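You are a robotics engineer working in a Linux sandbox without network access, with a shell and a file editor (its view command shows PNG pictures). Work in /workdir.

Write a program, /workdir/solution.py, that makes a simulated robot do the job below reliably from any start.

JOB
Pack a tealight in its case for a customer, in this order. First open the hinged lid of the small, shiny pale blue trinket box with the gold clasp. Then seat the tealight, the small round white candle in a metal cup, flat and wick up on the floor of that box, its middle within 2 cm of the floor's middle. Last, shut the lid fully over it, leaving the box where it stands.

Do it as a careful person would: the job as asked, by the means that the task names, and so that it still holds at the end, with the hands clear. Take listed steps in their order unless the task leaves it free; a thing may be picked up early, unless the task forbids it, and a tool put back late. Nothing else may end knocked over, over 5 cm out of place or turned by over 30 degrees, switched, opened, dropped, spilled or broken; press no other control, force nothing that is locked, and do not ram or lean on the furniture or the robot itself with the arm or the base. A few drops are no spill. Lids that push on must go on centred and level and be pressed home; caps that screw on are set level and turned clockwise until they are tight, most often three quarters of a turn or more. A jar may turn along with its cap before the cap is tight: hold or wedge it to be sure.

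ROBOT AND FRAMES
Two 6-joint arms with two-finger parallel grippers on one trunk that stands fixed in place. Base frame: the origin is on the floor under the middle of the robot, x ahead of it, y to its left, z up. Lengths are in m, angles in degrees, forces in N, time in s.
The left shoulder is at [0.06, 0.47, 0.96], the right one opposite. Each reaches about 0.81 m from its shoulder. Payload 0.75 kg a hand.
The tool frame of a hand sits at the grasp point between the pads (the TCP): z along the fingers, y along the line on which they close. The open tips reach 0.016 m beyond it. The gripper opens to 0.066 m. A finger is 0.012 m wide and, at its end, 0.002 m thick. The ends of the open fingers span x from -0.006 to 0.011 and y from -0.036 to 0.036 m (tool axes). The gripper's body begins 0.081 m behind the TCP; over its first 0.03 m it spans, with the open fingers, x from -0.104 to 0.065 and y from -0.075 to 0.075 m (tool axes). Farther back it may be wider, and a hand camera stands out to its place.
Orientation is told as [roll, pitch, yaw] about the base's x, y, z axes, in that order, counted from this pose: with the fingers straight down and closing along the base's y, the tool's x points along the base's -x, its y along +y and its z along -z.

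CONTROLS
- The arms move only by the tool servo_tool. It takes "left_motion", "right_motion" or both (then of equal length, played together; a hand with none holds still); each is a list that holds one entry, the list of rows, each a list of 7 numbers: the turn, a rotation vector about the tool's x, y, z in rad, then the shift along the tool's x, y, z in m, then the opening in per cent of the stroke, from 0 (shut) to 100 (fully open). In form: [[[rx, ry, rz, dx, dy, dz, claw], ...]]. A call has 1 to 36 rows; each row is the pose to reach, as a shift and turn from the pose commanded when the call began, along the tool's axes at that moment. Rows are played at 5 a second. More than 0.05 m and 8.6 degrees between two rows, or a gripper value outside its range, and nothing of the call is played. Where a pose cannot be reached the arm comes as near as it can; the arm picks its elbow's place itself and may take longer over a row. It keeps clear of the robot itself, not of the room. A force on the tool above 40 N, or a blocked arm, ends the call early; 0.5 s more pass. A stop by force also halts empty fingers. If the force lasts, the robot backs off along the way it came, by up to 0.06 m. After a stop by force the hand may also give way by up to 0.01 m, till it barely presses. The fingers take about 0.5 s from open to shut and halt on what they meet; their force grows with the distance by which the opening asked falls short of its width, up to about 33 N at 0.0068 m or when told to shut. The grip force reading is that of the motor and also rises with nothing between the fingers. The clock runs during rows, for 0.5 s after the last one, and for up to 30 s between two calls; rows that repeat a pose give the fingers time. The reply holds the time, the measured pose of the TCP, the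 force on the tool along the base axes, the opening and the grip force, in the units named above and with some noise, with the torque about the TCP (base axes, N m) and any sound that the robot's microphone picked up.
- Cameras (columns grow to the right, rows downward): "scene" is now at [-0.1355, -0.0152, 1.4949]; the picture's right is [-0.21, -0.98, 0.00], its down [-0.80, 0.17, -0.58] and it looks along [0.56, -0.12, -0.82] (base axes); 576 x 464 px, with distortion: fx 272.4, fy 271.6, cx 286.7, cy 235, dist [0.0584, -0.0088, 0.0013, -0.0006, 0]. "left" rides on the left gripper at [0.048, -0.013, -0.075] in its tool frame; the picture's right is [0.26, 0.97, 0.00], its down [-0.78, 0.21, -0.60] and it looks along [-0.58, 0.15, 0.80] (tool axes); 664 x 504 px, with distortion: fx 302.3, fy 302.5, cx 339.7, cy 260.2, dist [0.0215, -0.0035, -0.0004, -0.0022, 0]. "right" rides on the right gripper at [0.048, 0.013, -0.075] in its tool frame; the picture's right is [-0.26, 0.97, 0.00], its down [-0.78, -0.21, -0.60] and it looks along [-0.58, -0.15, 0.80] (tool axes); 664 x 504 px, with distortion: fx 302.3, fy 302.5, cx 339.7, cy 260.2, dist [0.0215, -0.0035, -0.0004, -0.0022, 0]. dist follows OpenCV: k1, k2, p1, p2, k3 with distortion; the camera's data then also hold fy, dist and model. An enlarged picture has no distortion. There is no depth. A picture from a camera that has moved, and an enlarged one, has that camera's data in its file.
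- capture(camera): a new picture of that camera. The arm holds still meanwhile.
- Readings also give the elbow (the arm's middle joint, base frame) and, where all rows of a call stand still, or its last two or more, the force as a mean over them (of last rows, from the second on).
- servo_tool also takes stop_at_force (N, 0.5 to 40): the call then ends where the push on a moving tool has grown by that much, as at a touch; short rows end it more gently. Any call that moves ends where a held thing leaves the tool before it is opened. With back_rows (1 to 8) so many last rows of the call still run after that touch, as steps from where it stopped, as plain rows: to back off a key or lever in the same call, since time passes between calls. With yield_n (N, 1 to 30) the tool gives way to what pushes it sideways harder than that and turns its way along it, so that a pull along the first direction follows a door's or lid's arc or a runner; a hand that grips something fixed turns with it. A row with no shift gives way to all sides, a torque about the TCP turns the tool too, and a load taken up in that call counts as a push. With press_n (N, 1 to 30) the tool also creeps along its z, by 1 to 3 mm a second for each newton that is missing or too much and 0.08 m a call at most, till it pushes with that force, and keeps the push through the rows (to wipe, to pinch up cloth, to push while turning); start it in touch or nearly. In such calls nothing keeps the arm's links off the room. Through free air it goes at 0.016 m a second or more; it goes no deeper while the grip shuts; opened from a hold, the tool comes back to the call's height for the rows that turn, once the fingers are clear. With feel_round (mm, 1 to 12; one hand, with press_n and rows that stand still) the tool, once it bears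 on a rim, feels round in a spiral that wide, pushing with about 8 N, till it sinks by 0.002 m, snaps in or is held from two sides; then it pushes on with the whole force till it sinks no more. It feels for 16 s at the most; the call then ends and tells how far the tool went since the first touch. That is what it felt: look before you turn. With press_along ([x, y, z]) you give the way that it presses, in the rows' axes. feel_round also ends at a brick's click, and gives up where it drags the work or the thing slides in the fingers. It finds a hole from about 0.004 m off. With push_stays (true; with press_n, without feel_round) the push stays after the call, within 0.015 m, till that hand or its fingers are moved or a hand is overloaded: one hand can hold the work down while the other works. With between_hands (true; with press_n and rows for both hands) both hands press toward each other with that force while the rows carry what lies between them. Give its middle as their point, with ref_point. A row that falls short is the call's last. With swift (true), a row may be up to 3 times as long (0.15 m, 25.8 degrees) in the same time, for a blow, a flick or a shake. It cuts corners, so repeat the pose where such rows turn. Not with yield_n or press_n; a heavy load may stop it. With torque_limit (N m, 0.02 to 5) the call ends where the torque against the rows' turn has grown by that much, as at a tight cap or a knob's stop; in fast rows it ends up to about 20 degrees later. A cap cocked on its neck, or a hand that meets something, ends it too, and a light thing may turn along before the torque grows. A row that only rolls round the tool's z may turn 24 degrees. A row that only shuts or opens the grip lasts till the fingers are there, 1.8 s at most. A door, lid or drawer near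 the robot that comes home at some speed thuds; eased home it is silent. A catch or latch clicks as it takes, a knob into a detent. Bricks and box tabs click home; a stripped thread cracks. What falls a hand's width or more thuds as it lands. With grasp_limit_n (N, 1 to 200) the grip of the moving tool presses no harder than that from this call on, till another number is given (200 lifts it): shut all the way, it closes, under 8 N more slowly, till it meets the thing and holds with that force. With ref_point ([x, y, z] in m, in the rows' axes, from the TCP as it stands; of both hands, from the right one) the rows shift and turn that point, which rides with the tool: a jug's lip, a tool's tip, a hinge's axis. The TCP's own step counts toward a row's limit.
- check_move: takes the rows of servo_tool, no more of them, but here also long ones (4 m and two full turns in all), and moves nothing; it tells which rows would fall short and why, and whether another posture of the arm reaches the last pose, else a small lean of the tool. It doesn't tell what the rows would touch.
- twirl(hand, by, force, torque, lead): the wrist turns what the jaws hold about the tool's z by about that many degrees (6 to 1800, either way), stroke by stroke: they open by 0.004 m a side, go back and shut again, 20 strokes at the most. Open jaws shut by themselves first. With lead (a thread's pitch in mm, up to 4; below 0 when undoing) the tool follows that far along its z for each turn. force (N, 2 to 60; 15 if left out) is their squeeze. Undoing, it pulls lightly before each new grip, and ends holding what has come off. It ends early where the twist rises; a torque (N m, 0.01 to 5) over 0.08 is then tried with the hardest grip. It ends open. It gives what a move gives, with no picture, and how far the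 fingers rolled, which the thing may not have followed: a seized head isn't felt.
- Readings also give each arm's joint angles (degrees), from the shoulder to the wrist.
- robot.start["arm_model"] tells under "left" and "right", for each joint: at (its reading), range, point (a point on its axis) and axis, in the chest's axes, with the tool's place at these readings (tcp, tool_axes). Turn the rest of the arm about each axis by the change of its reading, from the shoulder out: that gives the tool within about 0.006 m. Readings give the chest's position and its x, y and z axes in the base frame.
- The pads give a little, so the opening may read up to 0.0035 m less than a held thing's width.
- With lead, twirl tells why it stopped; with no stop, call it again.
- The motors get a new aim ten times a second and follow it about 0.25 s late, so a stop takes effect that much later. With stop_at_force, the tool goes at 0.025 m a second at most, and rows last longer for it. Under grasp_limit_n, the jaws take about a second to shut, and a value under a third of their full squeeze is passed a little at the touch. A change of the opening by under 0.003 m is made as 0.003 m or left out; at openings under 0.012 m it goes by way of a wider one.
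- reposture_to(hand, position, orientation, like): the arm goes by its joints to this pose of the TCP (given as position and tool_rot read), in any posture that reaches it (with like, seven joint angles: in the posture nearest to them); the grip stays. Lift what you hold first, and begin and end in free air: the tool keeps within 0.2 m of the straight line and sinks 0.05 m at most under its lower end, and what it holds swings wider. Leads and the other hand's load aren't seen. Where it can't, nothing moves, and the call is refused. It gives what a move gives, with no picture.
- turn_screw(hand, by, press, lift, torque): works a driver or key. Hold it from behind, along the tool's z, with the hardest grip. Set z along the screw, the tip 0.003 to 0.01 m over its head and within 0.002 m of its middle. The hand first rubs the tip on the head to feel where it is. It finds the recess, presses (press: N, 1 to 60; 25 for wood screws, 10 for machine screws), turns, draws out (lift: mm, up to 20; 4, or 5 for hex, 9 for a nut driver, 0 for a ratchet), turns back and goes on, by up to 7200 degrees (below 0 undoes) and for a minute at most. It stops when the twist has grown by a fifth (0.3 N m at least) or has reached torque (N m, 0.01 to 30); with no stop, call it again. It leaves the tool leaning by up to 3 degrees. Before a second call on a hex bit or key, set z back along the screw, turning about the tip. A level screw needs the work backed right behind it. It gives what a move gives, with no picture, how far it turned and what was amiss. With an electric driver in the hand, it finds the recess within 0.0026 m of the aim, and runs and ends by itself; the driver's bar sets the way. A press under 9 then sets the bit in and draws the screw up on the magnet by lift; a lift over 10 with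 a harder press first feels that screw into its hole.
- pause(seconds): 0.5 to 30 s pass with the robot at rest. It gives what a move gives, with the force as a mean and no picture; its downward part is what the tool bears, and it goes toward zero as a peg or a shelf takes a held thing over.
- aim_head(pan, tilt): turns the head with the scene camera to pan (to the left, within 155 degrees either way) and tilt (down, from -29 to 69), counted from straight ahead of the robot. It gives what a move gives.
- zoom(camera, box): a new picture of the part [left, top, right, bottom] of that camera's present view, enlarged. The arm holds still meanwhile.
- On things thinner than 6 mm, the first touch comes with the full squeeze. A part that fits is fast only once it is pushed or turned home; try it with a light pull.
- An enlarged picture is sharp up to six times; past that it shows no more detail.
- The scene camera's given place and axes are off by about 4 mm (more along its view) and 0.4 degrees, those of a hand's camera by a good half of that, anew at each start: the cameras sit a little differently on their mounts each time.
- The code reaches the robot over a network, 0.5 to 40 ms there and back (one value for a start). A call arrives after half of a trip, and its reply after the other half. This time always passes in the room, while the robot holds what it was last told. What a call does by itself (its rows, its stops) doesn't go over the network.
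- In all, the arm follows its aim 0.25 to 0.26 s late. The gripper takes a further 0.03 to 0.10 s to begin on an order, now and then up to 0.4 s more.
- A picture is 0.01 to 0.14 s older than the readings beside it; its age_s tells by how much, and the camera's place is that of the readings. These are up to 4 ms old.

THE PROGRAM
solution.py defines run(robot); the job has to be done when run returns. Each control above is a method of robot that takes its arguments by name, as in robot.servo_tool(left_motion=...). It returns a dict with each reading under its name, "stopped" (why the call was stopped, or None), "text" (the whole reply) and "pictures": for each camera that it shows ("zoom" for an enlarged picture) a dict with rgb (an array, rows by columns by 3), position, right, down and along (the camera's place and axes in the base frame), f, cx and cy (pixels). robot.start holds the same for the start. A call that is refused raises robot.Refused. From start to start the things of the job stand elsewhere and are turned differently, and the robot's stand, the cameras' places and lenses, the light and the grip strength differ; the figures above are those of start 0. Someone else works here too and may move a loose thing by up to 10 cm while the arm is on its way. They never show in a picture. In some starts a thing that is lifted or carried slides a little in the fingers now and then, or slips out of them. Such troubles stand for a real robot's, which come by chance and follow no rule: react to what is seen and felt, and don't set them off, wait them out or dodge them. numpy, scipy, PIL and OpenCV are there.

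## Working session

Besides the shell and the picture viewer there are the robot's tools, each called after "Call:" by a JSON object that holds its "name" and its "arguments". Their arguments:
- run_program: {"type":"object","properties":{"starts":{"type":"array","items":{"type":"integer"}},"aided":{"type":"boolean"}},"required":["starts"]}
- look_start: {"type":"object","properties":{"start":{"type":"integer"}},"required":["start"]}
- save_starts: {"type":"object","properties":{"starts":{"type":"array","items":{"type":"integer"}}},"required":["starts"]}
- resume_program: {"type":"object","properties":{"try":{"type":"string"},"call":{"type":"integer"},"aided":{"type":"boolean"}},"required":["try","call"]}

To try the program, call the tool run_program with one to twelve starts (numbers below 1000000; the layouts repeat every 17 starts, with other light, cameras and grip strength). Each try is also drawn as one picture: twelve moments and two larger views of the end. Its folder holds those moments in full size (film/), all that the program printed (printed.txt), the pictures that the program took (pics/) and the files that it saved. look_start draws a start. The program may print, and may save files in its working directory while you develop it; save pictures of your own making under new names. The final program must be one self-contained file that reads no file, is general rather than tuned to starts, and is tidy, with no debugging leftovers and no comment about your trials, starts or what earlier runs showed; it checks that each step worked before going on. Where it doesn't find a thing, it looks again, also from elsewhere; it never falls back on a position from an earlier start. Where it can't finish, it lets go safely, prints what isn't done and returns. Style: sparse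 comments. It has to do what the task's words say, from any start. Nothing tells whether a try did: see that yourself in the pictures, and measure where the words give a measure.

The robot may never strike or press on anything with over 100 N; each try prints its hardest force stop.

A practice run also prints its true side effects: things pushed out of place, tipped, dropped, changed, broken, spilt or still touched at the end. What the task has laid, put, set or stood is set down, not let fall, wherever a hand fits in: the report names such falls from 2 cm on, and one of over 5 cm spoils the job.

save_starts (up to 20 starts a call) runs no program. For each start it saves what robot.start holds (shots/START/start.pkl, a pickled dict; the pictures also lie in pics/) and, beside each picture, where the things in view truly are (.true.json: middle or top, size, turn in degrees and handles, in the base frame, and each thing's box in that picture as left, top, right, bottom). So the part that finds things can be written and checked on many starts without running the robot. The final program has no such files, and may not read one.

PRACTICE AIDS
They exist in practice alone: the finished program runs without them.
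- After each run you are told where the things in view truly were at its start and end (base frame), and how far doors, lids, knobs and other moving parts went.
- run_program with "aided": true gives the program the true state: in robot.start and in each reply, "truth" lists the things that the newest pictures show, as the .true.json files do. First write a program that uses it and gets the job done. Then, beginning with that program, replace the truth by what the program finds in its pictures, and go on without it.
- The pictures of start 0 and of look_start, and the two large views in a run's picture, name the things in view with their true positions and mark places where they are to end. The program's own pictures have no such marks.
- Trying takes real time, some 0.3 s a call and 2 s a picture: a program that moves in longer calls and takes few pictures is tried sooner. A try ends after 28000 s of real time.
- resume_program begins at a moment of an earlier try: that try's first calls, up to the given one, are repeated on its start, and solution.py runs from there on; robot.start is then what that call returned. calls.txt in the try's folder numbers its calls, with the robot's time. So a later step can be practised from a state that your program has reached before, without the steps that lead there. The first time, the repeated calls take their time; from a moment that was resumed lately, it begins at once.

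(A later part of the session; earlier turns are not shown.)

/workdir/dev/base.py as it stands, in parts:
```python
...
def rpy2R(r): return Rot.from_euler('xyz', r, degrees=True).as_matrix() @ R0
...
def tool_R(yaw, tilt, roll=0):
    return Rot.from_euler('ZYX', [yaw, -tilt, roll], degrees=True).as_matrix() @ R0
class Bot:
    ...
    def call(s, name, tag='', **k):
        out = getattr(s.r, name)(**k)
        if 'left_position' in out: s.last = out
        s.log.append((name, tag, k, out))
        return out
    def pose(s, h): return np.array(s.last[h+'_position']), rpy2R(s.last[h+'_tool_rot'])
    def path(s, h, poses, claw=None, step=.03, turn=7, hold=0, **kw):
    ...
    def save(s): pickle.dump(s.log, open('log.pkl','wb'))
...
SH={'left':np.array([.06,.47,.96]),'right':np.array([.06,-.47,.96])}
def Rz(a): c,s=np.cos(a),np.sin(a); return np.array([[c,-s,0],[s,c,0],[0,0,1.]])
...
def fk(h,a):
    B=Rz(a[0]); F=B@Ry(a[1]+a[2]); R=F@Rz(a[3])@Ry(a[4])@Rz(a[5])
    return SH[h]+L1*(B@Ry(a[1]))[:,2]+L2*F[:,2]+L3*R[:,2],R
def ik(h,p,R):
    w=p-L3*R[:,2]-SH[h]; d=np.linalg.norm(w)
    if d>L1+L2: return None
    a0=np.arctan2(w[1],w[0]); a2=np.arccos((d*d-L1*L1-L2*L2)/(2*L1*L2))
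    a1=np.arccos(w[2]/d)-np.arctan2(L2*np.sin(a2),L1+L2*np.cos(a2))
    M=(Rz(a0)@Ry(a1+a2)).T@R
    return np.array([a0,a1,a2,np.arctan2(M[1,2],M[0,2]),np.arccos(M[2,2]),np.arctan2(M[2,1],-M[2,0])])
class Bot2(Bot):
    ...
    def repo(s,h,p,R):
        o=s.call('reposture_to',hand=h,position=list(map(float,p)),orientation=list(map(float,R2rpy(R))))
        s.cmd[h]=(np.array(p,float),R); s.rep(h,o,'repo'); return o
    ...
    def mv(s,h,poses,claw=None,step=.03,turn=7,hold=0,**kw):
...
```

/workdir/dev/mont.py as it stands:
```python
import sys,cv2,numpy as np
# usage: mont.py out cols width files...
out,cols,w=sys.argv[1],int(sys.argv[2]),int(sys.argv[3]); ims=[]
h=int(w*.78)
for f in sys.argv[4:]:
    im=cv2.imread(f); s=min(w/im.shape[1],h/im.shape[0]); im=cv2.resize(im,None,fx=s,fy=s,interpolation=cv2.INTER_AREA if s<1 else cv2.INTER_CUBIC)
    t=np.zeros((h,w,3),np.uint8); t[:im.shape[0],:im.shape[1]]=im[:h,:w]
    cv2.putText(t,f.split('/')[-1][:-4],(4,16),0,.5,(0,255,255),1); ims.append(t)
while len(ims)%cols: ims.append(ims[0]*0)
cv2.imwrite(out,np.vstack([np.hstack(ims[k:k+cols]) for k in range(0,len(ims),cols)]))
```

```bash
cd /workdir/runs; ls; cat 004*/printed.txt | sed 's/left cmdq \[[^]]*\]//' | grep -v -E '^(right|chest|head)' | cut -c1-170
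```

```text
002_start11
003_start11
004_start11
repo  dq [-0.01  0.93 -0.15  0.37  0.49 -0.51] dp [ 1.7 -0.3 -6.8] F [5.7, -6.8, 8.5] [0.33, 0.28, 0.0] None 1.5
time_s: 1.5
left_position: [0.3317, 0.1197, 1.1132]
left_tool_rot: [0.0, -18.7, -59.5]
left_force: [5.7, -6.8, 8.5]
left_moment: [0.33, 0.28, 0.0]
left_finger_gap: 0.0659
left_finger_force: 0.0
left_joint angles: [50.9, 4.7, 0.0, 76.0, 2.8, 80.9, -8.6]
left_elbow: [0.1132, 0.405, 1.2541]
  dq [-0.04  0.98 -0.15  0.34  0.43 -0.42] dp [ 1.7 -0.7 -7.2] F [5.2, -5.3, 7.4] [0.36, 0.3, 0.03] None 2.8
0 3   dq [-0.22  1.03 -0.21  0.24  0.46 -0.11] dp [ 0.6 -1.9 -7.2] F [-0.6, -0.1, 1.1] [0.02, -0.1, 0.06] None 3.6
0 3.3   dq [-0.24  1.04 -0.19  0.11  0.44 -0.01] dp [ 0.1 -2.3 -7.4] F [0.3, -0.5, 0.9] [-0.01, -0.05, -0.07] None 4.3
0 3   dq [ 0.07  1.03 -0.17  0.11  0.44 -0.  ] dp [ 1.9 -0.7 -7.4] F [2.5, -1.5, 1.7] [0.07, -0.1, -0.01] None 5.0
0 2.7   dq [ 0.12  1.   -0.15  0.12  0.45 -0.05] dp [ 2.1 -0.3 -7.3] F [5.9, -6.6, 7.5] [0.33, 0.14, 0.06] None 5.8
0 2   dq [ 0.27  0.99 -0.04  0.01  0.37  0.02] dp [ 2.6  0.2 -7.8] F [3.1, -3.2, 5.1] [0.25, 0.08, 0.01] None 6.5
0 1   dq [-0.08  0.95  0.3   0.25  0.03 -0.15] dp [ 1.3 -1.2 -9.3] F [7.0, -7.8, 8.2] [0.32, 0.37, -0.06] None 7.3
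0 0   dq [ 0.2   0.97  0.23  0.26  0.07 -0.17] dp [ 3.1  0.1 -9.1] F [-1.6, 1.8, -2.8] [-0.3, -0.32, 0.04] None 8.0
0 -3   dq [ 0.09  0.93  0.31  0.16  0.06 -0.16] dp [ 2.  -0.5 -9.2] F [0.8, 1.3, -1.1] [-0.27, -0.18, 0.01] None 8.7
0 0   dq [-0.31  0.95  0.26  0.23  0.07 -0.08] dp [-0.2 -2.3 -9.1] F [3.0, -4.2, 1.5] [-0.22, -0.28, 0.08] None 9.5
1 3   dq [-0.01 -0.23  0.5  -0.03 -0.12  0.16] dp [-1.1  1.  -1.2] F [0.9, -2.7, 6.9] [0.38, 0.19, 0.03] None 10.2
1 3.3   dq [ 0.02  0.03  0.4  -0.06 -0.07  0.21] dp [-0.5  0.6 -2.6] F [-3.7, 3.7, 0.5] [-0.16, -0.09, 0.05] None 11.0
1 3   dq [ 0.02  0.34  0.4  -0.03  0.11  0.2 ] dp [-0.4  0.5 -5.3] F [-7.2, 7.9, -5.2] [-0.39, -0.21, 0.05] None 11.7
1 2.7   dq [ 0.02  0.64  0.42 -0.03  0.09  0.2 ] dp [ 0.1 -0.  -7.7] F [-0.2, -0.9, 2.4] [0.26, 0.08, 0.02] None 12.4
1 2   dq [ 0.04  1.31  0.48 -0.03  0.06  0.22] dp [  1.2  -1.2 -13.3] F [-1.8, -0.7, -4.2] [-0.21, -0.16, 0.02] None 13.2
1 1   dq [ 0.06  2.05  0.51 -0.06  0.19  0.24] dp [  2.2  -2.3 -19.4] F [6.4, -8.2, 1.5] [0.35, 0.13, 0.01] None 13.9
1 0   dq [0.05 2.19 0.43 0.01 0.21 0.18] dp [  2.8  -2.8 -19.9] F [3.7, -4.2, -3.2] [-0.06, -0.03, -0.01] None 14.6
1 -3   dq [ 0.08  2.14  0.48 -0.02  0.17  0.24] dp [  3.5  -3.5 -19.6] F [2.2, -3.3, -5.5] [-0.23, -0.12, 0.08] None 15.4
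1 0   dq [ 0.16  0.14  0.42 -0.1   0.06  0.29] dp [ 0.2  1.2 -3.8] F [-5.5, 4.9, -0.8] [0.35, 0.3, 0.02] None 16.1
2 3   dq [ 0.15  0.38 -0.42  0.08  0.06  0.37] dp [ 2.3 -0.6 -0.4] F [-0.1, 0.2, 3.4] [-0.25, -0.29, 0.0] None 16.9
2 3.3   dq [ 0.12  0.41 -0.05  0.03  0.09  0.29] dp [ 1.3 -0.  -2.8] F [2.1, -4.3, 7.0] [0.42, 0.19, 0.01] None 17.7
2 3   dq [0.15 0.48 0.29 0.03 0.08 0.33] dp [ 1.1  0.7 -5.5] F [-7.7, 8.2, -6.9] [-0.26, -0.34, 0.01] None 18.4
2 2.7   dq [0.13 0.51 0.54 0.06 0.2  0.3 ] dp [ 0.4  1.4 -7.4] F [-7.2, 7.5, -6.4] [-0.04, -0.08, 0.03] None 19.2
2 2   dq [0.13 0.5  0.55 0.05 0.19 0.27] dp [ 0.4  1.4 -7.4] F [-7.9, 11.0, -9.9] [-0.23, -0.12, 0.0] None 19.9
2 1   dq [0.09 0.57 0.14 0.08 0.51 0.26] dp [ 0.4  1.  -5.8] F [-9.9, 12.1, -11.0] [-0.24, -0.16, 0.03] None 20.6
2 0   dq [ 0.09  0.52  0.9  -0.    0.3   0.25] dp [ -0.6   1.8 -10. ] F [-6.9, 7.5, -8.0] [0.4, 0.19, 0.01] None 21.4
2 -3   dq [ 0.14  0.52  0.33 -0.03  0.34  0.29] dp [ 0.6  0.7 -6.6] F [-9.4, 12.2, -11.8] [-0.3, -0.18, 0.0] None 22.2
2 0   dq [ 0.14  0.51 -0.47  0.03  0.25  0.32] dp [ 2.  -0.6 -1.3] F [3.4, -2.7, 6.8] [-0.19, -0.05, -0.03] None 23.1
3 3   dq [ 0.19  0.54 -0.14 -0.39  0.28  0.34] dp [ 0.7 -0.6 -3.6] F [3.4, -4.4, 7.4] [0.02, 0.12, -0.01] None 23.8
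3 3.3   dq [ 0.17  0.58 -0.16 -0.56  0.33  0.31] dp [ 0.1 -1.1 -3.9] F [3.8, -4.6, 7.2] [0.17, 0.21, 0.02] None 24.5
3 3   dq [ 0.18  0.56 -0.09 -0.27  0.29  0.32] dp [ 0.9 -0.3 -4.1] F [3.1, -3.3, 8.0] [0.16, 0.2, 0.02] None 25.3
3 2.7   dq [0.01 0.5  0.03 0.16 0.21 0.24] dp [ 0.9 -0.1 -4.3] F [2.7, -2.3, 5.3] [0.05, 0.15, -0.05] None 26.0
3 2   dq [-0.    0.55  0.07  0.39  0.2   0.21] dp [ 1.4  0.3 -4.9] F [5.1, -4.7, 7.6] [0.32, 0.15, -0.05] None 26.7
3 1   dq [-0.06  0.52  0.32  0.26  0.07  0.16] dp [ 0.6 -0.  -6.1] F [4.5, -5.7, 9.3] [0.45, 0.21, 0.02] None 27.5
3 0   dq [0.   0.56 0.3  0.2  0.22 0.2 ] dp [ 0.6  0.4 -6.5] F [5.1, -6.3, 9.3] [0.33, 0.14, -0.05] None 28.2
3 -3   dq [-0.02  0.59  0.29  0.44  0.22  0.08] dp [ 1.2  0.7 -6.8] F [1.8, -1.8, 2.9] [0.19, 0.04, 0.0] None 28.9
3 0   dq [-0.04  0.57  0.35 -0.31  0.14 -0.03] dp [-0.9 -1.  -6.7] F [1.1, -1.7, 1.6] [-0.05, 0.08, 0.03] None 29.8
4 3   dq [ 0.01  0.54  0.41  0.03 -0.52  0.04] dp [ 1.5 -1.6 -6.1] F [2.0, -0.8, 0.9] [-0.35, -0.23, -0.03] None 30.5
4 3.3   dq [-0.04  0.6   0.34  0.09  0.1  -0.02] dp [ 0.3 -0.3 -6.7] F [-4.8, 7.2, -6.4] [-0.39, -0.25, -0.02] None 31.3
4 3   dq [-0.04  0.6   0.32  0.09  0.42 -0.03] dp [-0.4  0.4 -6.9] F [-4.7, 4.6, -4.5] [0.05, -0.06, 0.03] None 32.0
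4 2.7   dq [-0.04  0.54  0.53  0.09 -0.04 -0.01] dp [ 0.2 -0.2 -7.3] F [5.8, -6.9, 8.5] [0.38, 0.33, -0.03] None 32.7
4 2   dq [-0.01  0.54  0.53  0.    0.17  0.04] dp [-0.3  0.3 -7.6] F [2.6, -3.3, 4.8] [0.36, 0.31, -0.01] None 33.5
4 1   dq [-0.01  0.53  0.57 -0.03  0.34  0.05] dp [-0.8  0.8 -8. ] F [0.9, -0.4, 1.9] [0.4, 0.23, 0.02] None 34.2
4 0   dq [-0.04  0.61  0.42  0.11  0.27 -0.01] dp [-0.1  0.2 -7.7] F [1.2, -0.1, 2.0] [0.33, 0.4, -0.08] None 34.9
4 -3   dq [-0.12  0.6   0.48  0.08  0.29 -0.08] dp [-0.8 -0.1 -8.2] F [-1.5, 1.2, 1.1] [0.42, 0.18, 0.03] None 35.7
4 0   dq [-0.09  0.54  0.56  0.01 -0.49 -0.03] dp [ 0.6 -1.7 -7.1] F [-3.3, 4.8, -3.0] [-0.38, -0.24, -0.04] None 36.4
5 3   dq [-0.06  0.55  0.69  0.04 -0.45 -0.45] dp [ 0.6 -1.2 -8.1] F [1.8, -2.1, 2.6] [-0.05, 0.05, 0.03] None 37.1
5 3.3   dq [-0.07  0.62  0.58  0.07 -0.32 -0.48] dp [ 0.6 -1.2 -8.1] F [-3.2, 3.8, -4.5] [-0.33, -0.29, 0.07] None 37.9
5 3   dq [-0.07  0.62  0.56  0.07 -0.3  -0.18] dp [ 0.6 -1.2 -8. ] F [-4.5, 3.2, -4.9] [-0.32, -0.27, 0.05] None 38.6
5 2.7   dq [-0.07  0.62  0.56  0.07 -0.3   0.12] dp [ 0.6 -1.2 -8. ] F [-3.1, 4.5, -3.6] [-0.36, -0.24, 0.02] None 39.4
5 2   dq [-0.09  0.62  0.56  0.11 -0.3   0.42] dp [ 0.6 -1.2 -8. ] F [0.7, 0.3, 0.7] [-0.07, -0.02, -0.09] None 40.1
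5 1   dq [-0.02  0.63  0.54 -0.   -0.16  0.65] dp [ 0.5 -0.8 -8.1] F [-3.9, 3.0, -3.9] [-0.24, -0.36, -0.03] None 40.9
5 0   dq [ 0.02  0.61  0.57 -0.07 -0.05  0.47] dp [ 0.2 -0.4 -8.2] F [-4.1, 2.8, -5.7] [-0.23, -0.3, 0.01] None 41.8
5 -3   dq [-0.02  0.55  0.64  0.17 -0.13  0.37] dp [ 0.6  0.  -8.2] F [1.1, -1.7, 3.7] [0.36, 0.19, 0.01] None 42.5
5 0   dq [-0.02  0.58  0.6   0.2  -0.1  -0.37] dp [ 0.7  0.  -8.2] F [-3.2, 4.8, -4.4] [-0.22, -0.01, 0.01] None 43.2
```

```bash
cd /workdir; cat > dev/lay.py <<'E'
import json,numpy as np
def truth(i):
    th={}
    for c in ['scene','left','right']:
        for t in json.load(open(f'/workdir/shots/{i}/pics/000_{c}.true.json'))['things']: th.setdefault(t['name'],t)
    return th
def layout(i):
    th=truth(i%17); b=th['blue trinket box']
    return np.array(b['centre'][:2]),(b['yaw']-90+180)%360-180,np.array(th['tealight']['centre'][:2])
E
cat > /tmp/r.py <<'E'
import sys; sys.path.insert(0,'/workdir/dev')
from base import *; from lay import *
def ok(h,p,R):
    a=ik(h,p,R)
    if a is None: return False
    a=np.degrees(a); return a[2]>18 and a[1]<78 and 12<a[4]<120
def rng(h,p,yaw,ts=range(-60,61,5)):
    g=[t for t in ts if ok(h,p,tool_R(yaw,t))]
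    return f'{g[0]:3d}..{g[-1]:3d}' if g else '   --   '
for i in range(17):
    c,cd,t=layout(i); n=np.array([np.cos(np.radians(cd)),np.sin(np.radians(cd)),0]); c=np.array([*c,.92])
    s=f'{i:2d} cd {cd:5.0f} '
    for h in ['left','right']:
        s+=' | '+h[0]
        for ang in [0,50,105]:
            a=np.radians(ang); p=c-n*.0445+n*.097*np.cos(a)+[0,0,.047+.097*np.sin(a)+.01]
            s+=' '+rng(h,p,cd+180)
        s+=' floor '+rng(h,c+[0,0,.022],cd+180)
        d=np.r_[t,.94]-SH[h]
        s+=' tea '+rng(h,np.r_[t,.94],np.degrees(np.arctan2(d[1],d[0])))
    print(s)
E
python3 /tmp/r.py
```

```text
 0 cd   -92  | l -60..-30 -60..-30 -60..-15 floor -60..-15 tea  -5.. 45 | r -35.. 60 -15.. 60  10.. 60 floor -30.. 60 tea  20.. 50
 1 cd   163  | l  15.. 60  35.. 60    --    floor  25.. 60 tea   0.. 45 | r  10.. 60  40.. 60  60.. 60 floor  15.. 60 tea    --   
 2 cd    54  | l    --       --       --    floor    --    tea -40.. 60 | r -50..-10 -60..-10 -60.. 10 floor -60.. 10 tea    --   
 3 cd   127  | l   5.. 50  25.. 60  50.. 60 floor  15.. 50 tea -30.. 60 | r    --       --       --    floor -60..-50 tea  10.. 45
 4 cd    82  | l -15.. 60  15.. 60  35.. 60 floor   0.. 60 tea -40.. 60 | r -60..-40 -60..-40 -60..-25 floor -60..-25 tea  45.. 60
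 5 cd    52  | l  40.. 60    --       --    floor  25.. 60 tea -35.. 60 | r -55..-30 -60..-30 -60..-10 floor -50..-10 tea    --   
 6 cd    68  | l  25.. 60  45.. 60    --    floor  30.. 60 tea -40.. 60 | r -60.. -5 -60.. -5 -60.. 10 floor -60.. 15 tea    --   
 7 cd    86  | l  35.. 60  55.. 60    --    floor  45.. 60 tea -40.. 60 | r -60..-15 -60..-20 -60..  0 floor -60..  5 tea  55.. 60
 8 cd    47  | l -60.. 60 -60.. 60  -5.. 60 floor -60.. 60 tea -40.. 60 | r -60..-35 -60..-35 -60..-15 floor -60..-20 tea  60.. 60
 9 cd   143  | l   0.. 60  20.. 60  45.. 60 floor  10.. 60 tea -25.. 60 | r    --       --       --    floor    --    tea    --   
10 cd    99  | l   5.. 60  25.. 60  50.. 60 floor  15.. 60 tea -30.. 60 | r -60..-10 -60..-15 -60..  5 floor -60.. 10 tea  45.. 60
11 cd    83  | l -10.. 60  15.. 60  35.. 60 floor   0.. 60 tea -40.. 60 | r -60..-25 -60..-25 -60.. -5 floor -60.. -5 tea  45.. 60
12 cd   112  | l  10.. 55  25.. 60  55.. 60 floor  20.. 55 tea -30.. 60 | r -60.. 15 -60..  5 -60.. 30 floor -60.. 45 tea  25.. 50
13 cd   -78  | l -60..-35 -60..-35 -60..-15 floor -60..-15 tea -25.. 60 | r   0.. 60  25.. 60  45.. 60 floor   5.. 60 tea  30.. 55
14 cd   169  | l   5.. 60  30.. 60  50.. 60 floor  15.. 60 tea -15.. 60 | r  10.. 60  35.. 60  55.. 60 floor  15.. 60 tea  60.. 60
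15 cd  -159  | l -60.. 60 -30.. 60  15.. 60 floor -60.. 60 tea -55.. 60 | r  10.. 60  30.. 60  55.. 60 floor  20.. 60 tea    --   
16 cd   154  | l  20.. 60  40.. 60    --    floor  30.. 60 tea -35.. 60 | r -30.. 60  25.. 60  40.. 60 floor -15.. 60 tea  20.. 50
```

```bash
cd /workdir; cat >> dev/base.py <<'E'
def project(cam,P):
    P=np.atleast_2d(P)-cam['position']; z=P@cam['along']; x=P@cam['right']/z; y=P@cam['down']/z
    if 'dist' in cam:
        k1,k2,p1,p2,k3=cam['dist']; r2=x*x+y*y; g=1+k1*r2+k2*r2**2+k3*r2**3
        x,y=x*g+2*p1*x*y+p2*(r2+2*x*x),y*g+p1*(r2+2*y*y)+2*p2*x*y
    return np.c_[cam['f']*x+cam['cx'],cam.get('fy',cam['f'])*y+cam['cy']]
def unit(v): v=np.asarray(v,float); return v/np.linalg.norm(v)
class Bot3(Bot2):
    def look(s,P,half,tag=''):
        u=project(s.scene,P)[0]; w=half*s.scene['f']/((P-s.scene['position'])@s.scene['along'])
        return s.call('zoom',tag=tag,camera='scene',box=[int(u[0]-w),int(u[1]-w*.8),int(u[0]+w),int(u[1]+w*.8)])
    def head(s,pan,tilt):
        s.call('aim_head',pan=pan,tilt=tilt); s.scene=s.call('capture',camera='scene')['pictures']['scene']
    def to(s,h,p,R,tol=.0015,**kw):
        at=ik(h,np.array(p,float),R); assert at is not None
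        if not hasattr(s,'off'): s.off={k:np.radians([[.15,2.1,.5,.3,.3,.4],[-.2,.1,-.45,-.35,-.45,-.4]]) for k in SH}
        for i in range(4):
            am=ik(h,*s.pose(h)); ac=ik(h,*s.cmd[h]); d=at-am
            o=np.where(d>0,s.off[h][1],s.off[h][0]); new=np.where(np.abs(d)<np.radians(.1),ac,at-o)
            s.mv(h,[fk(h,new)],**kw)
            a2=ik(h,*s.pose(h))
            for j in range(6):
                if abs(a2[j]-am[j])>np.radians(.15) and (a2[j]-am[j])*d[j]>0 or abs(d[j])>np.radians(.2): s.off[h][int(d[j]>0),j]=a2[j]-new[j]
            e=s.pose(h)[0]-p
            if np.linalg.norm(e)<tol: break
        print('TO',i+1,np.round(e*1e3,1))
E
cat dev/base.py > solution.py; cat >> solution.py <<'E'
def run(robot):
    np.set_printoptions(suppress=True,linewidth=200)
    b = Bot3(robot)
    try:
        T = {t['name']: t for t in robot.start['truth']}
        c = np.array(T['blue trinket box']['centre']); cd=T['blue trinket box']['yaw']-90
        n=np.array([np.cos(np.radians(cd)),np.sin(np.radians(cd)),0])
        h='left'
        b.head(5,48)
        b.look(c,.11,'box'); b.look(np.array(T['tealight']['centre']),.11,'tea')
        b.look(c,.25,'box')
        if robot.start['left_position'][1]>.25:
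            P=np.array([.36,.17,1.10]); los=unit(P-b.scene['position']); z=unit(np.cross(los,[0,0,1]))
            R=np.c_[np.cross(los,z),los,z]
            if R[2,0]>0: R=R@np.diag([-1,-1,1])
            b.repo(h,P,R); b.mv(h,[b.cmd[h]],claw=0,hold=2)
            b.look(P-R[:,2]*.07,.14,'side')
            R=R@Rz(np.pi/2 if R[2,1]<0 else -np.pi/2)
            b.mv(h,[(P,R)]); b.look(P-R[:,2]*.07,.14,'front')
            b.mv(h,[(P,R)],claw=60,hold=2); b.look(P-R[:,2]*.07,.14,'front')
        b.repo(h,c+[-.05,.08,.17],tool_R(-60,20))
        for dy,tilt,d,up in [(0,15,.06,.08),(0,30,.07,.05),(0,45,.09,.06),(25,25,.1,.1),(-25,25,.1,.1),(0,15,.07,.16),(0,20,.06,.025)]:
            b.to(h,c+n*d+[0,0,.025+up],tool_R(cd+180+dy,tilt),claw=100)
            b.call('capture',camera='left')
        b.look(c+[0,0,.03],.11,'box')
    finally:
        b.save()
E
```

```text
(no output)
```

Call:
{"name": "run_program", "arguments": {"starts": [15], "aided": true}}

```text
start 15: the program crashed; ended at 28 s after 31 calls; force stops 0; side effects: none; picture: runs/005_start15/film.png
truly, at the start (base frame, m): blue trinket box lid middle [0.362, 0.062, 0.971], turned to -0.0 degrees (shut 0.0, open 105.0); tealight middle [0.316, 0.325, 0.928], turned 131.0 degrees; trinket blue top [0.362, 0.062, 0.925], turned -69.0 degrees; purple gift box lid middle [0.58, 0.22, 1.036], turned to 0.1 degrees (shut 0.0, open 115.0); blue trinket box middle [0.362, 0.062, 0.942], turned -69.0 degrees; gift box middle [0.586, 0.22, 0.977], turned -90.0 degrees; orange-handled panda mug middle [0.598, 0.395, 0.96], turned -90.0 degrees; water jug middle [0.7, -0.51, 1.005], turned 110.0 degrees; sponge middle [0.62, -0.25, 0.936]
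truly, at the end (base frame, m): blue trinket box lid middle [0.362, 0.062, 0.971], turned to -0.0 degrees (shut 0.0, open 105.0); tealight middle [0.316, 0.325, 0.928], turned 131.0 degrees; blue trinket box middle [0.362, 0.062, 0.942], turned -69.0 degrees; purple gift box lid middle [0.58, 0.22, 1.036], turned to 0.1 degrees (shut 0.0, open 115.0); gift box middle [0.586, 0.22, 0.977], turned -90.0 degrees; china spoon middle [0.661, 0.03, 0.924], turned -70.0 degrees; water jug middle [0.7, -0.51, 1.005], turned 110.0 degrees; sponge middle [0.62, -0.25, 0.936]
truly, parts that move: blue trinket box lid turns from 0 (shut) to 105 (open) degrees: -0 at the start, -0 to -0 on the way, -0 at the end; purple gift box lid turns from 0 (shut) to 115 (open) degrees: 0.1 at the start, 0.1 to 0.1 on the way, 0.1 at the end
07] None 17.0
 left cmdq [-66.3  37.   43.3  15.3  96.8 -84.8] dq [ 0.01  2.41 -0.02 -0.39  0.36 -0.45] dp [ -0.   -3.  -20.8] F [10.9, -21.8, 7.8] [0.19, 0.23, 0.12] None 17.8
 left cmdq [-66.   36.6  41.8  15.5  96.8 -84.8] dq [-0.29  2.3   0.79 -0.24 -0.11 -0.37] dp [ -1.9  -3.9 -24.2] F [-0.6, 1.7, -7.7] [-0.34, -0.03, -0.09] None 18.5
TO 4 [ 0.6 -2.   2.6]
 left cmdq [-73.2  36.2  53.3  30.2  90.5 -94.2] dq [ 0.13  1.8  -0.27 -0.51  0.21  0.38] dp [  0.1  -2.1 -14.6] F [6.1, -16.9, 5.3] [0.28, 0.2, 0.14] None 19.7
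 left cmdq [-72.8  38.3  53.6  30.4  90.2 -94.7] dq [-0.35  0.46 -0.19 -0.45  0.35 -0.01] dp [-4.  -1.7 -3.7] F [-0.7, 2.7, 3.6] [-0.02, 0.14, -0.05] None 20.4
 left cmdq [-72.8  36.7  53.6  30.4  90.1 -93.9] dq [-0.17  2.07  0.12 -0.34  0.14 -0.14] dp [ -1.9  -2.4 -18.6] F [3.7, -13.4, 0.7] [0.07, 0.15, 0.08] None 21.1
 left cmdq [-72.8  36.4  52.5  30.   90.5 -94.3] dq [-0.14  2.37  0.83 -0.09 -0.14  0.22] dp [ -1.1  -1.3 -24.4] F [2.4, -5.5, -3.7] [0.15, -0.06, 0.06] None 21.9
TO 4 [ 0.5 -0.  -2.8]
 left cmdq [ -80.2   40.2   54.1   44.6   94.7 -101.3] dq [ 0.21  0.2  -0.02 -0.48 -0.39 -0.01] dp [ 0.8 -0.9 -2.9] F [1.6, -0.7, 3.1] [-0.28, 0.13, -0.29] None 23.1
TO 1 [0.6 0.3 1.2]
 left cmdq [ -73.3   53.2   15.2   25.5  121.3 -108.2] dq [-0.19  0.52  0.48  0.26 -0.29  0.44] dp [-0.2 -1.6 -6.2] F [-7.5, 24.4, -9.3] [-0.19, -0.2, -0.13] None 24.7
TO 1 [ 0.9 -0.4 -0.8]
 left cmdq [-74.3  28.4  54.5  23.2  86.  -69.8] dq [-0.27  2.41 -0.04  0.22  0.3  -0.5 ] dp [ -0.3  -4.6 -19.9] F [3.3, -20.6, 7.2] [0.27, -0.02, 0.17] None 26.9
 left cmdq [-73.9  28.4  54.5  23.2  85.8 -69.4] dq [-0.3   2.35  0.17  0.22  0.29 -0.39] dp [ -0.7  -4.1 -20.6] F [1.8, -10.3, 1.3] [0.29, -0.01, 0.2] None 27.6
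 left cmdq [-73.8  28.4  54.   23.2  85.8 -70.4] dq [-0.25  2.34  0.56 -0.02  0.06  0.39] dp [ -1.1  -4.  -23. ] F [1.6, -9.4, -2.7] [0.25, -0.04, 0.07] None 28.4
TO 3 [-0.3 -0.7 -0.5]
Traceback (most recent call last):
  File "solution.py", line 125, in run
    b.to(h,c+n*d+[0,0,.025+up],tool_R(cd+180+dy,tilt),claw=100)
    ~~~~^^^^^^^^^^^^^^^^^^^^^^^^^^^^^^^^^^^^^^^^^^^^^^^^^^^^^^^
  File "solution.py", line 91, in to
    at=ik(h,np.array(p,float),R); assert at is not None
                                         ^^^^^^^^^^^^^^
AssertionError
```

```bash
cd /workdir/runs/005*; grep TO printed.txt; ls pics/*.png; python3 /workdir/dev/mont.py /tmp/m.png 3 600 $(ls pics/*zoom.png | grep -v 005_ )
```

```text
TO 4 [ 0.6 -2.   2.6]
TO 4 [ 0.5 -0.  -2.8]
TO 1 [0.6 0.3 1.2]
TO 1 [ 0.9 -0.4 -0.8]
TO 3 [-0.3 -0.7 -0.5]
pics/000_left.png
pics/000_right.png
pics/000_scene.png
pics/002_scene.png
pics/003_zoom.png
pics/004_zoom.png
pics/005_zoom.png
pics/008_zoom.png
pics/011_zoom.png
pics/013_zoom.png
pics/020_left.png
pics/026_left.png
pics/028_left.png
pics/030_left.png
pics/035_left.png
```

View /tmp/m.png

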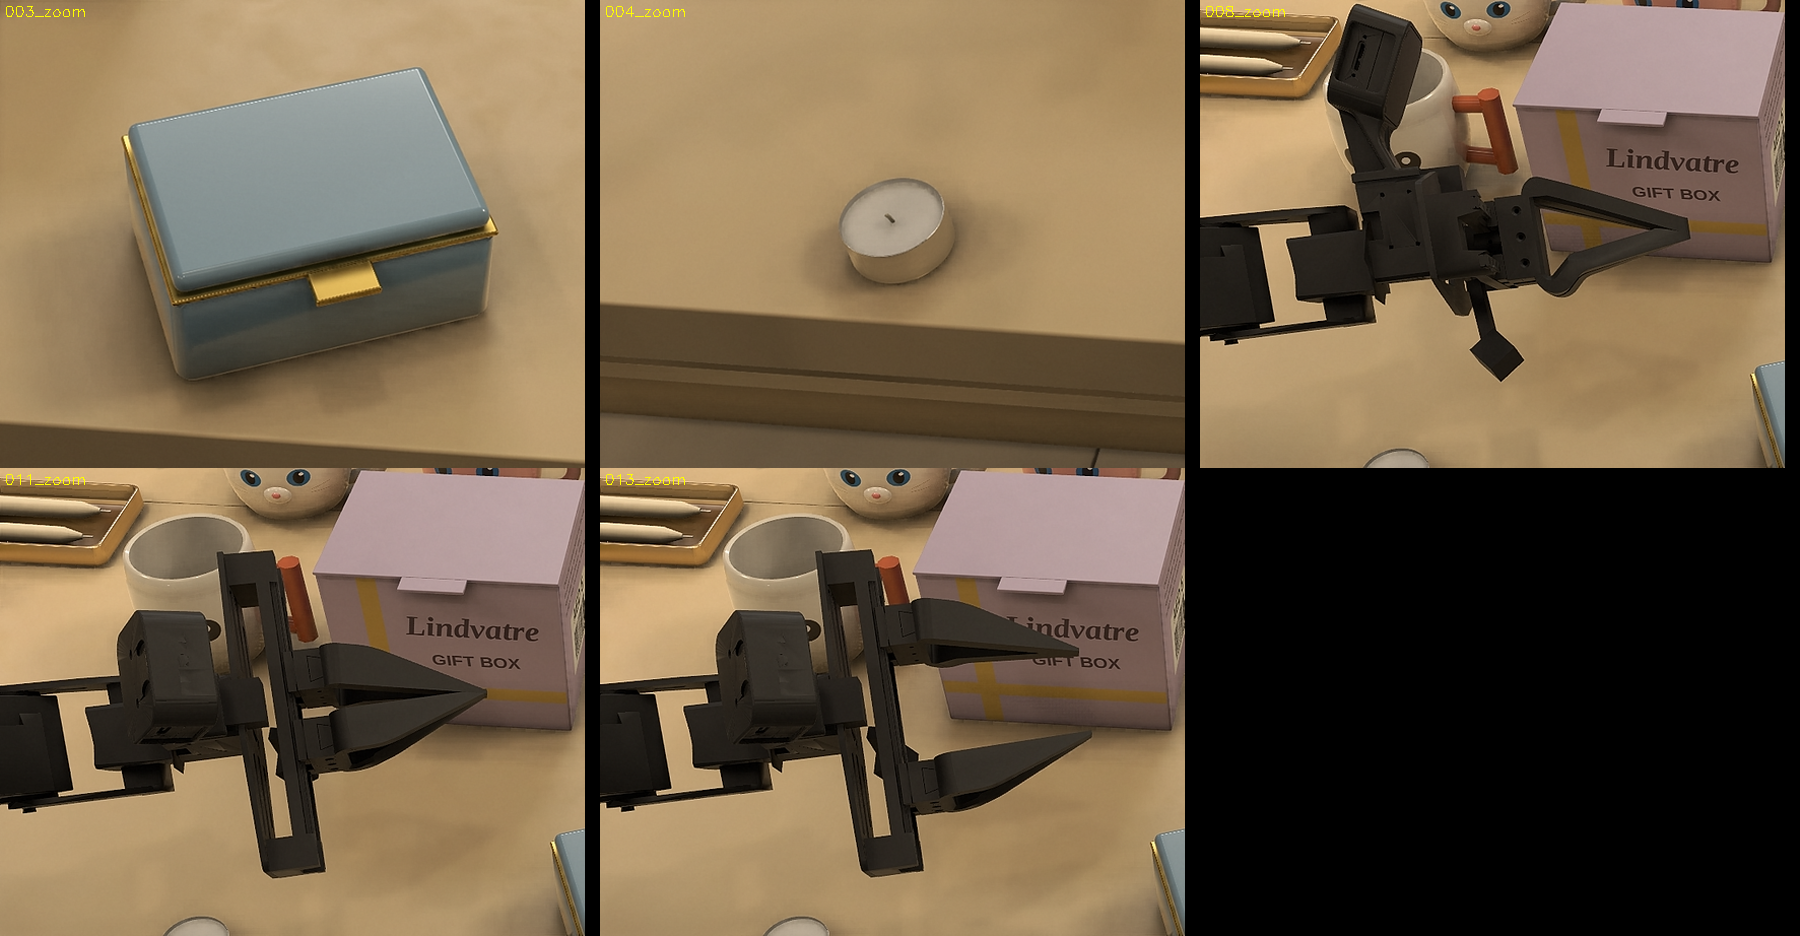

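```bash
cd /workdir; cat > /tmp/g.py <<'E'
import sys; sys.path.insert(0,'/workdir/dev')
from base import *
log=pickle.load(open('/workdir/runs/005_start15/log.pkl','rb'))
out=[];last=None
for e in log:
    if 'left_position' in e[3]: last=e[3]
    if e[1] in('side','front'):
        cam=e[3]['pictures']['zoom']; p=np.array(last['left_position']);R=rpy2R(last['left_tool_rot'])
        s=4000; zz=np.arange(-.15,.03,1/s); vv=np.arange(-.11,.085,1/s)
        Z,V=np.meshgrid(zz,vv); ax=R[:,0] if e[1]=='side' else R[:,1]
        P=p+Z[...,None]*R[:,2]+V[...,None]*ax
        u=project(cam,P.reshape(-1,3)).reshape(*Z.shape,2).astype('f4')
        im=cv2.remap(cam['rgb'][...,::-1],u[...,0],u[...,1],cv2.INTER_CUBIC); im=(255*(im/255.)**.6).astype('u1')
        for z in np.arange(-.14,.03,.02):
            x=int((z+.15)*s); cv2.line(im,(x,0),(x,im.shape[0]),(0,255,255),1); cv2.putText(im,'%d'%round(z*1e3),(x+2,12),0,.45,(0,0,255),1)
        for v in np.arange(-.1,.085,.02):
            y=int((v+.11)*s); cv2.line(im,(0,y),(im.shape[1],y),(0,255,255),1); cv2.putText(im,'%d'%round(v*1e3),(2,y-2),0,.45,(0,0,255),1)
        out.append(im); print(last['left_finger_gap'])
cv2.imwrite('/tmp/m.png',np.hstack([out[0],out[2]]))
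E
python3 /tmp/g.py; python3 dev/mont.py /tmp/m2.png 3 560 runs/005*/pics/0[23]*left.png
```

```text
0.0
0.0
0.04
```

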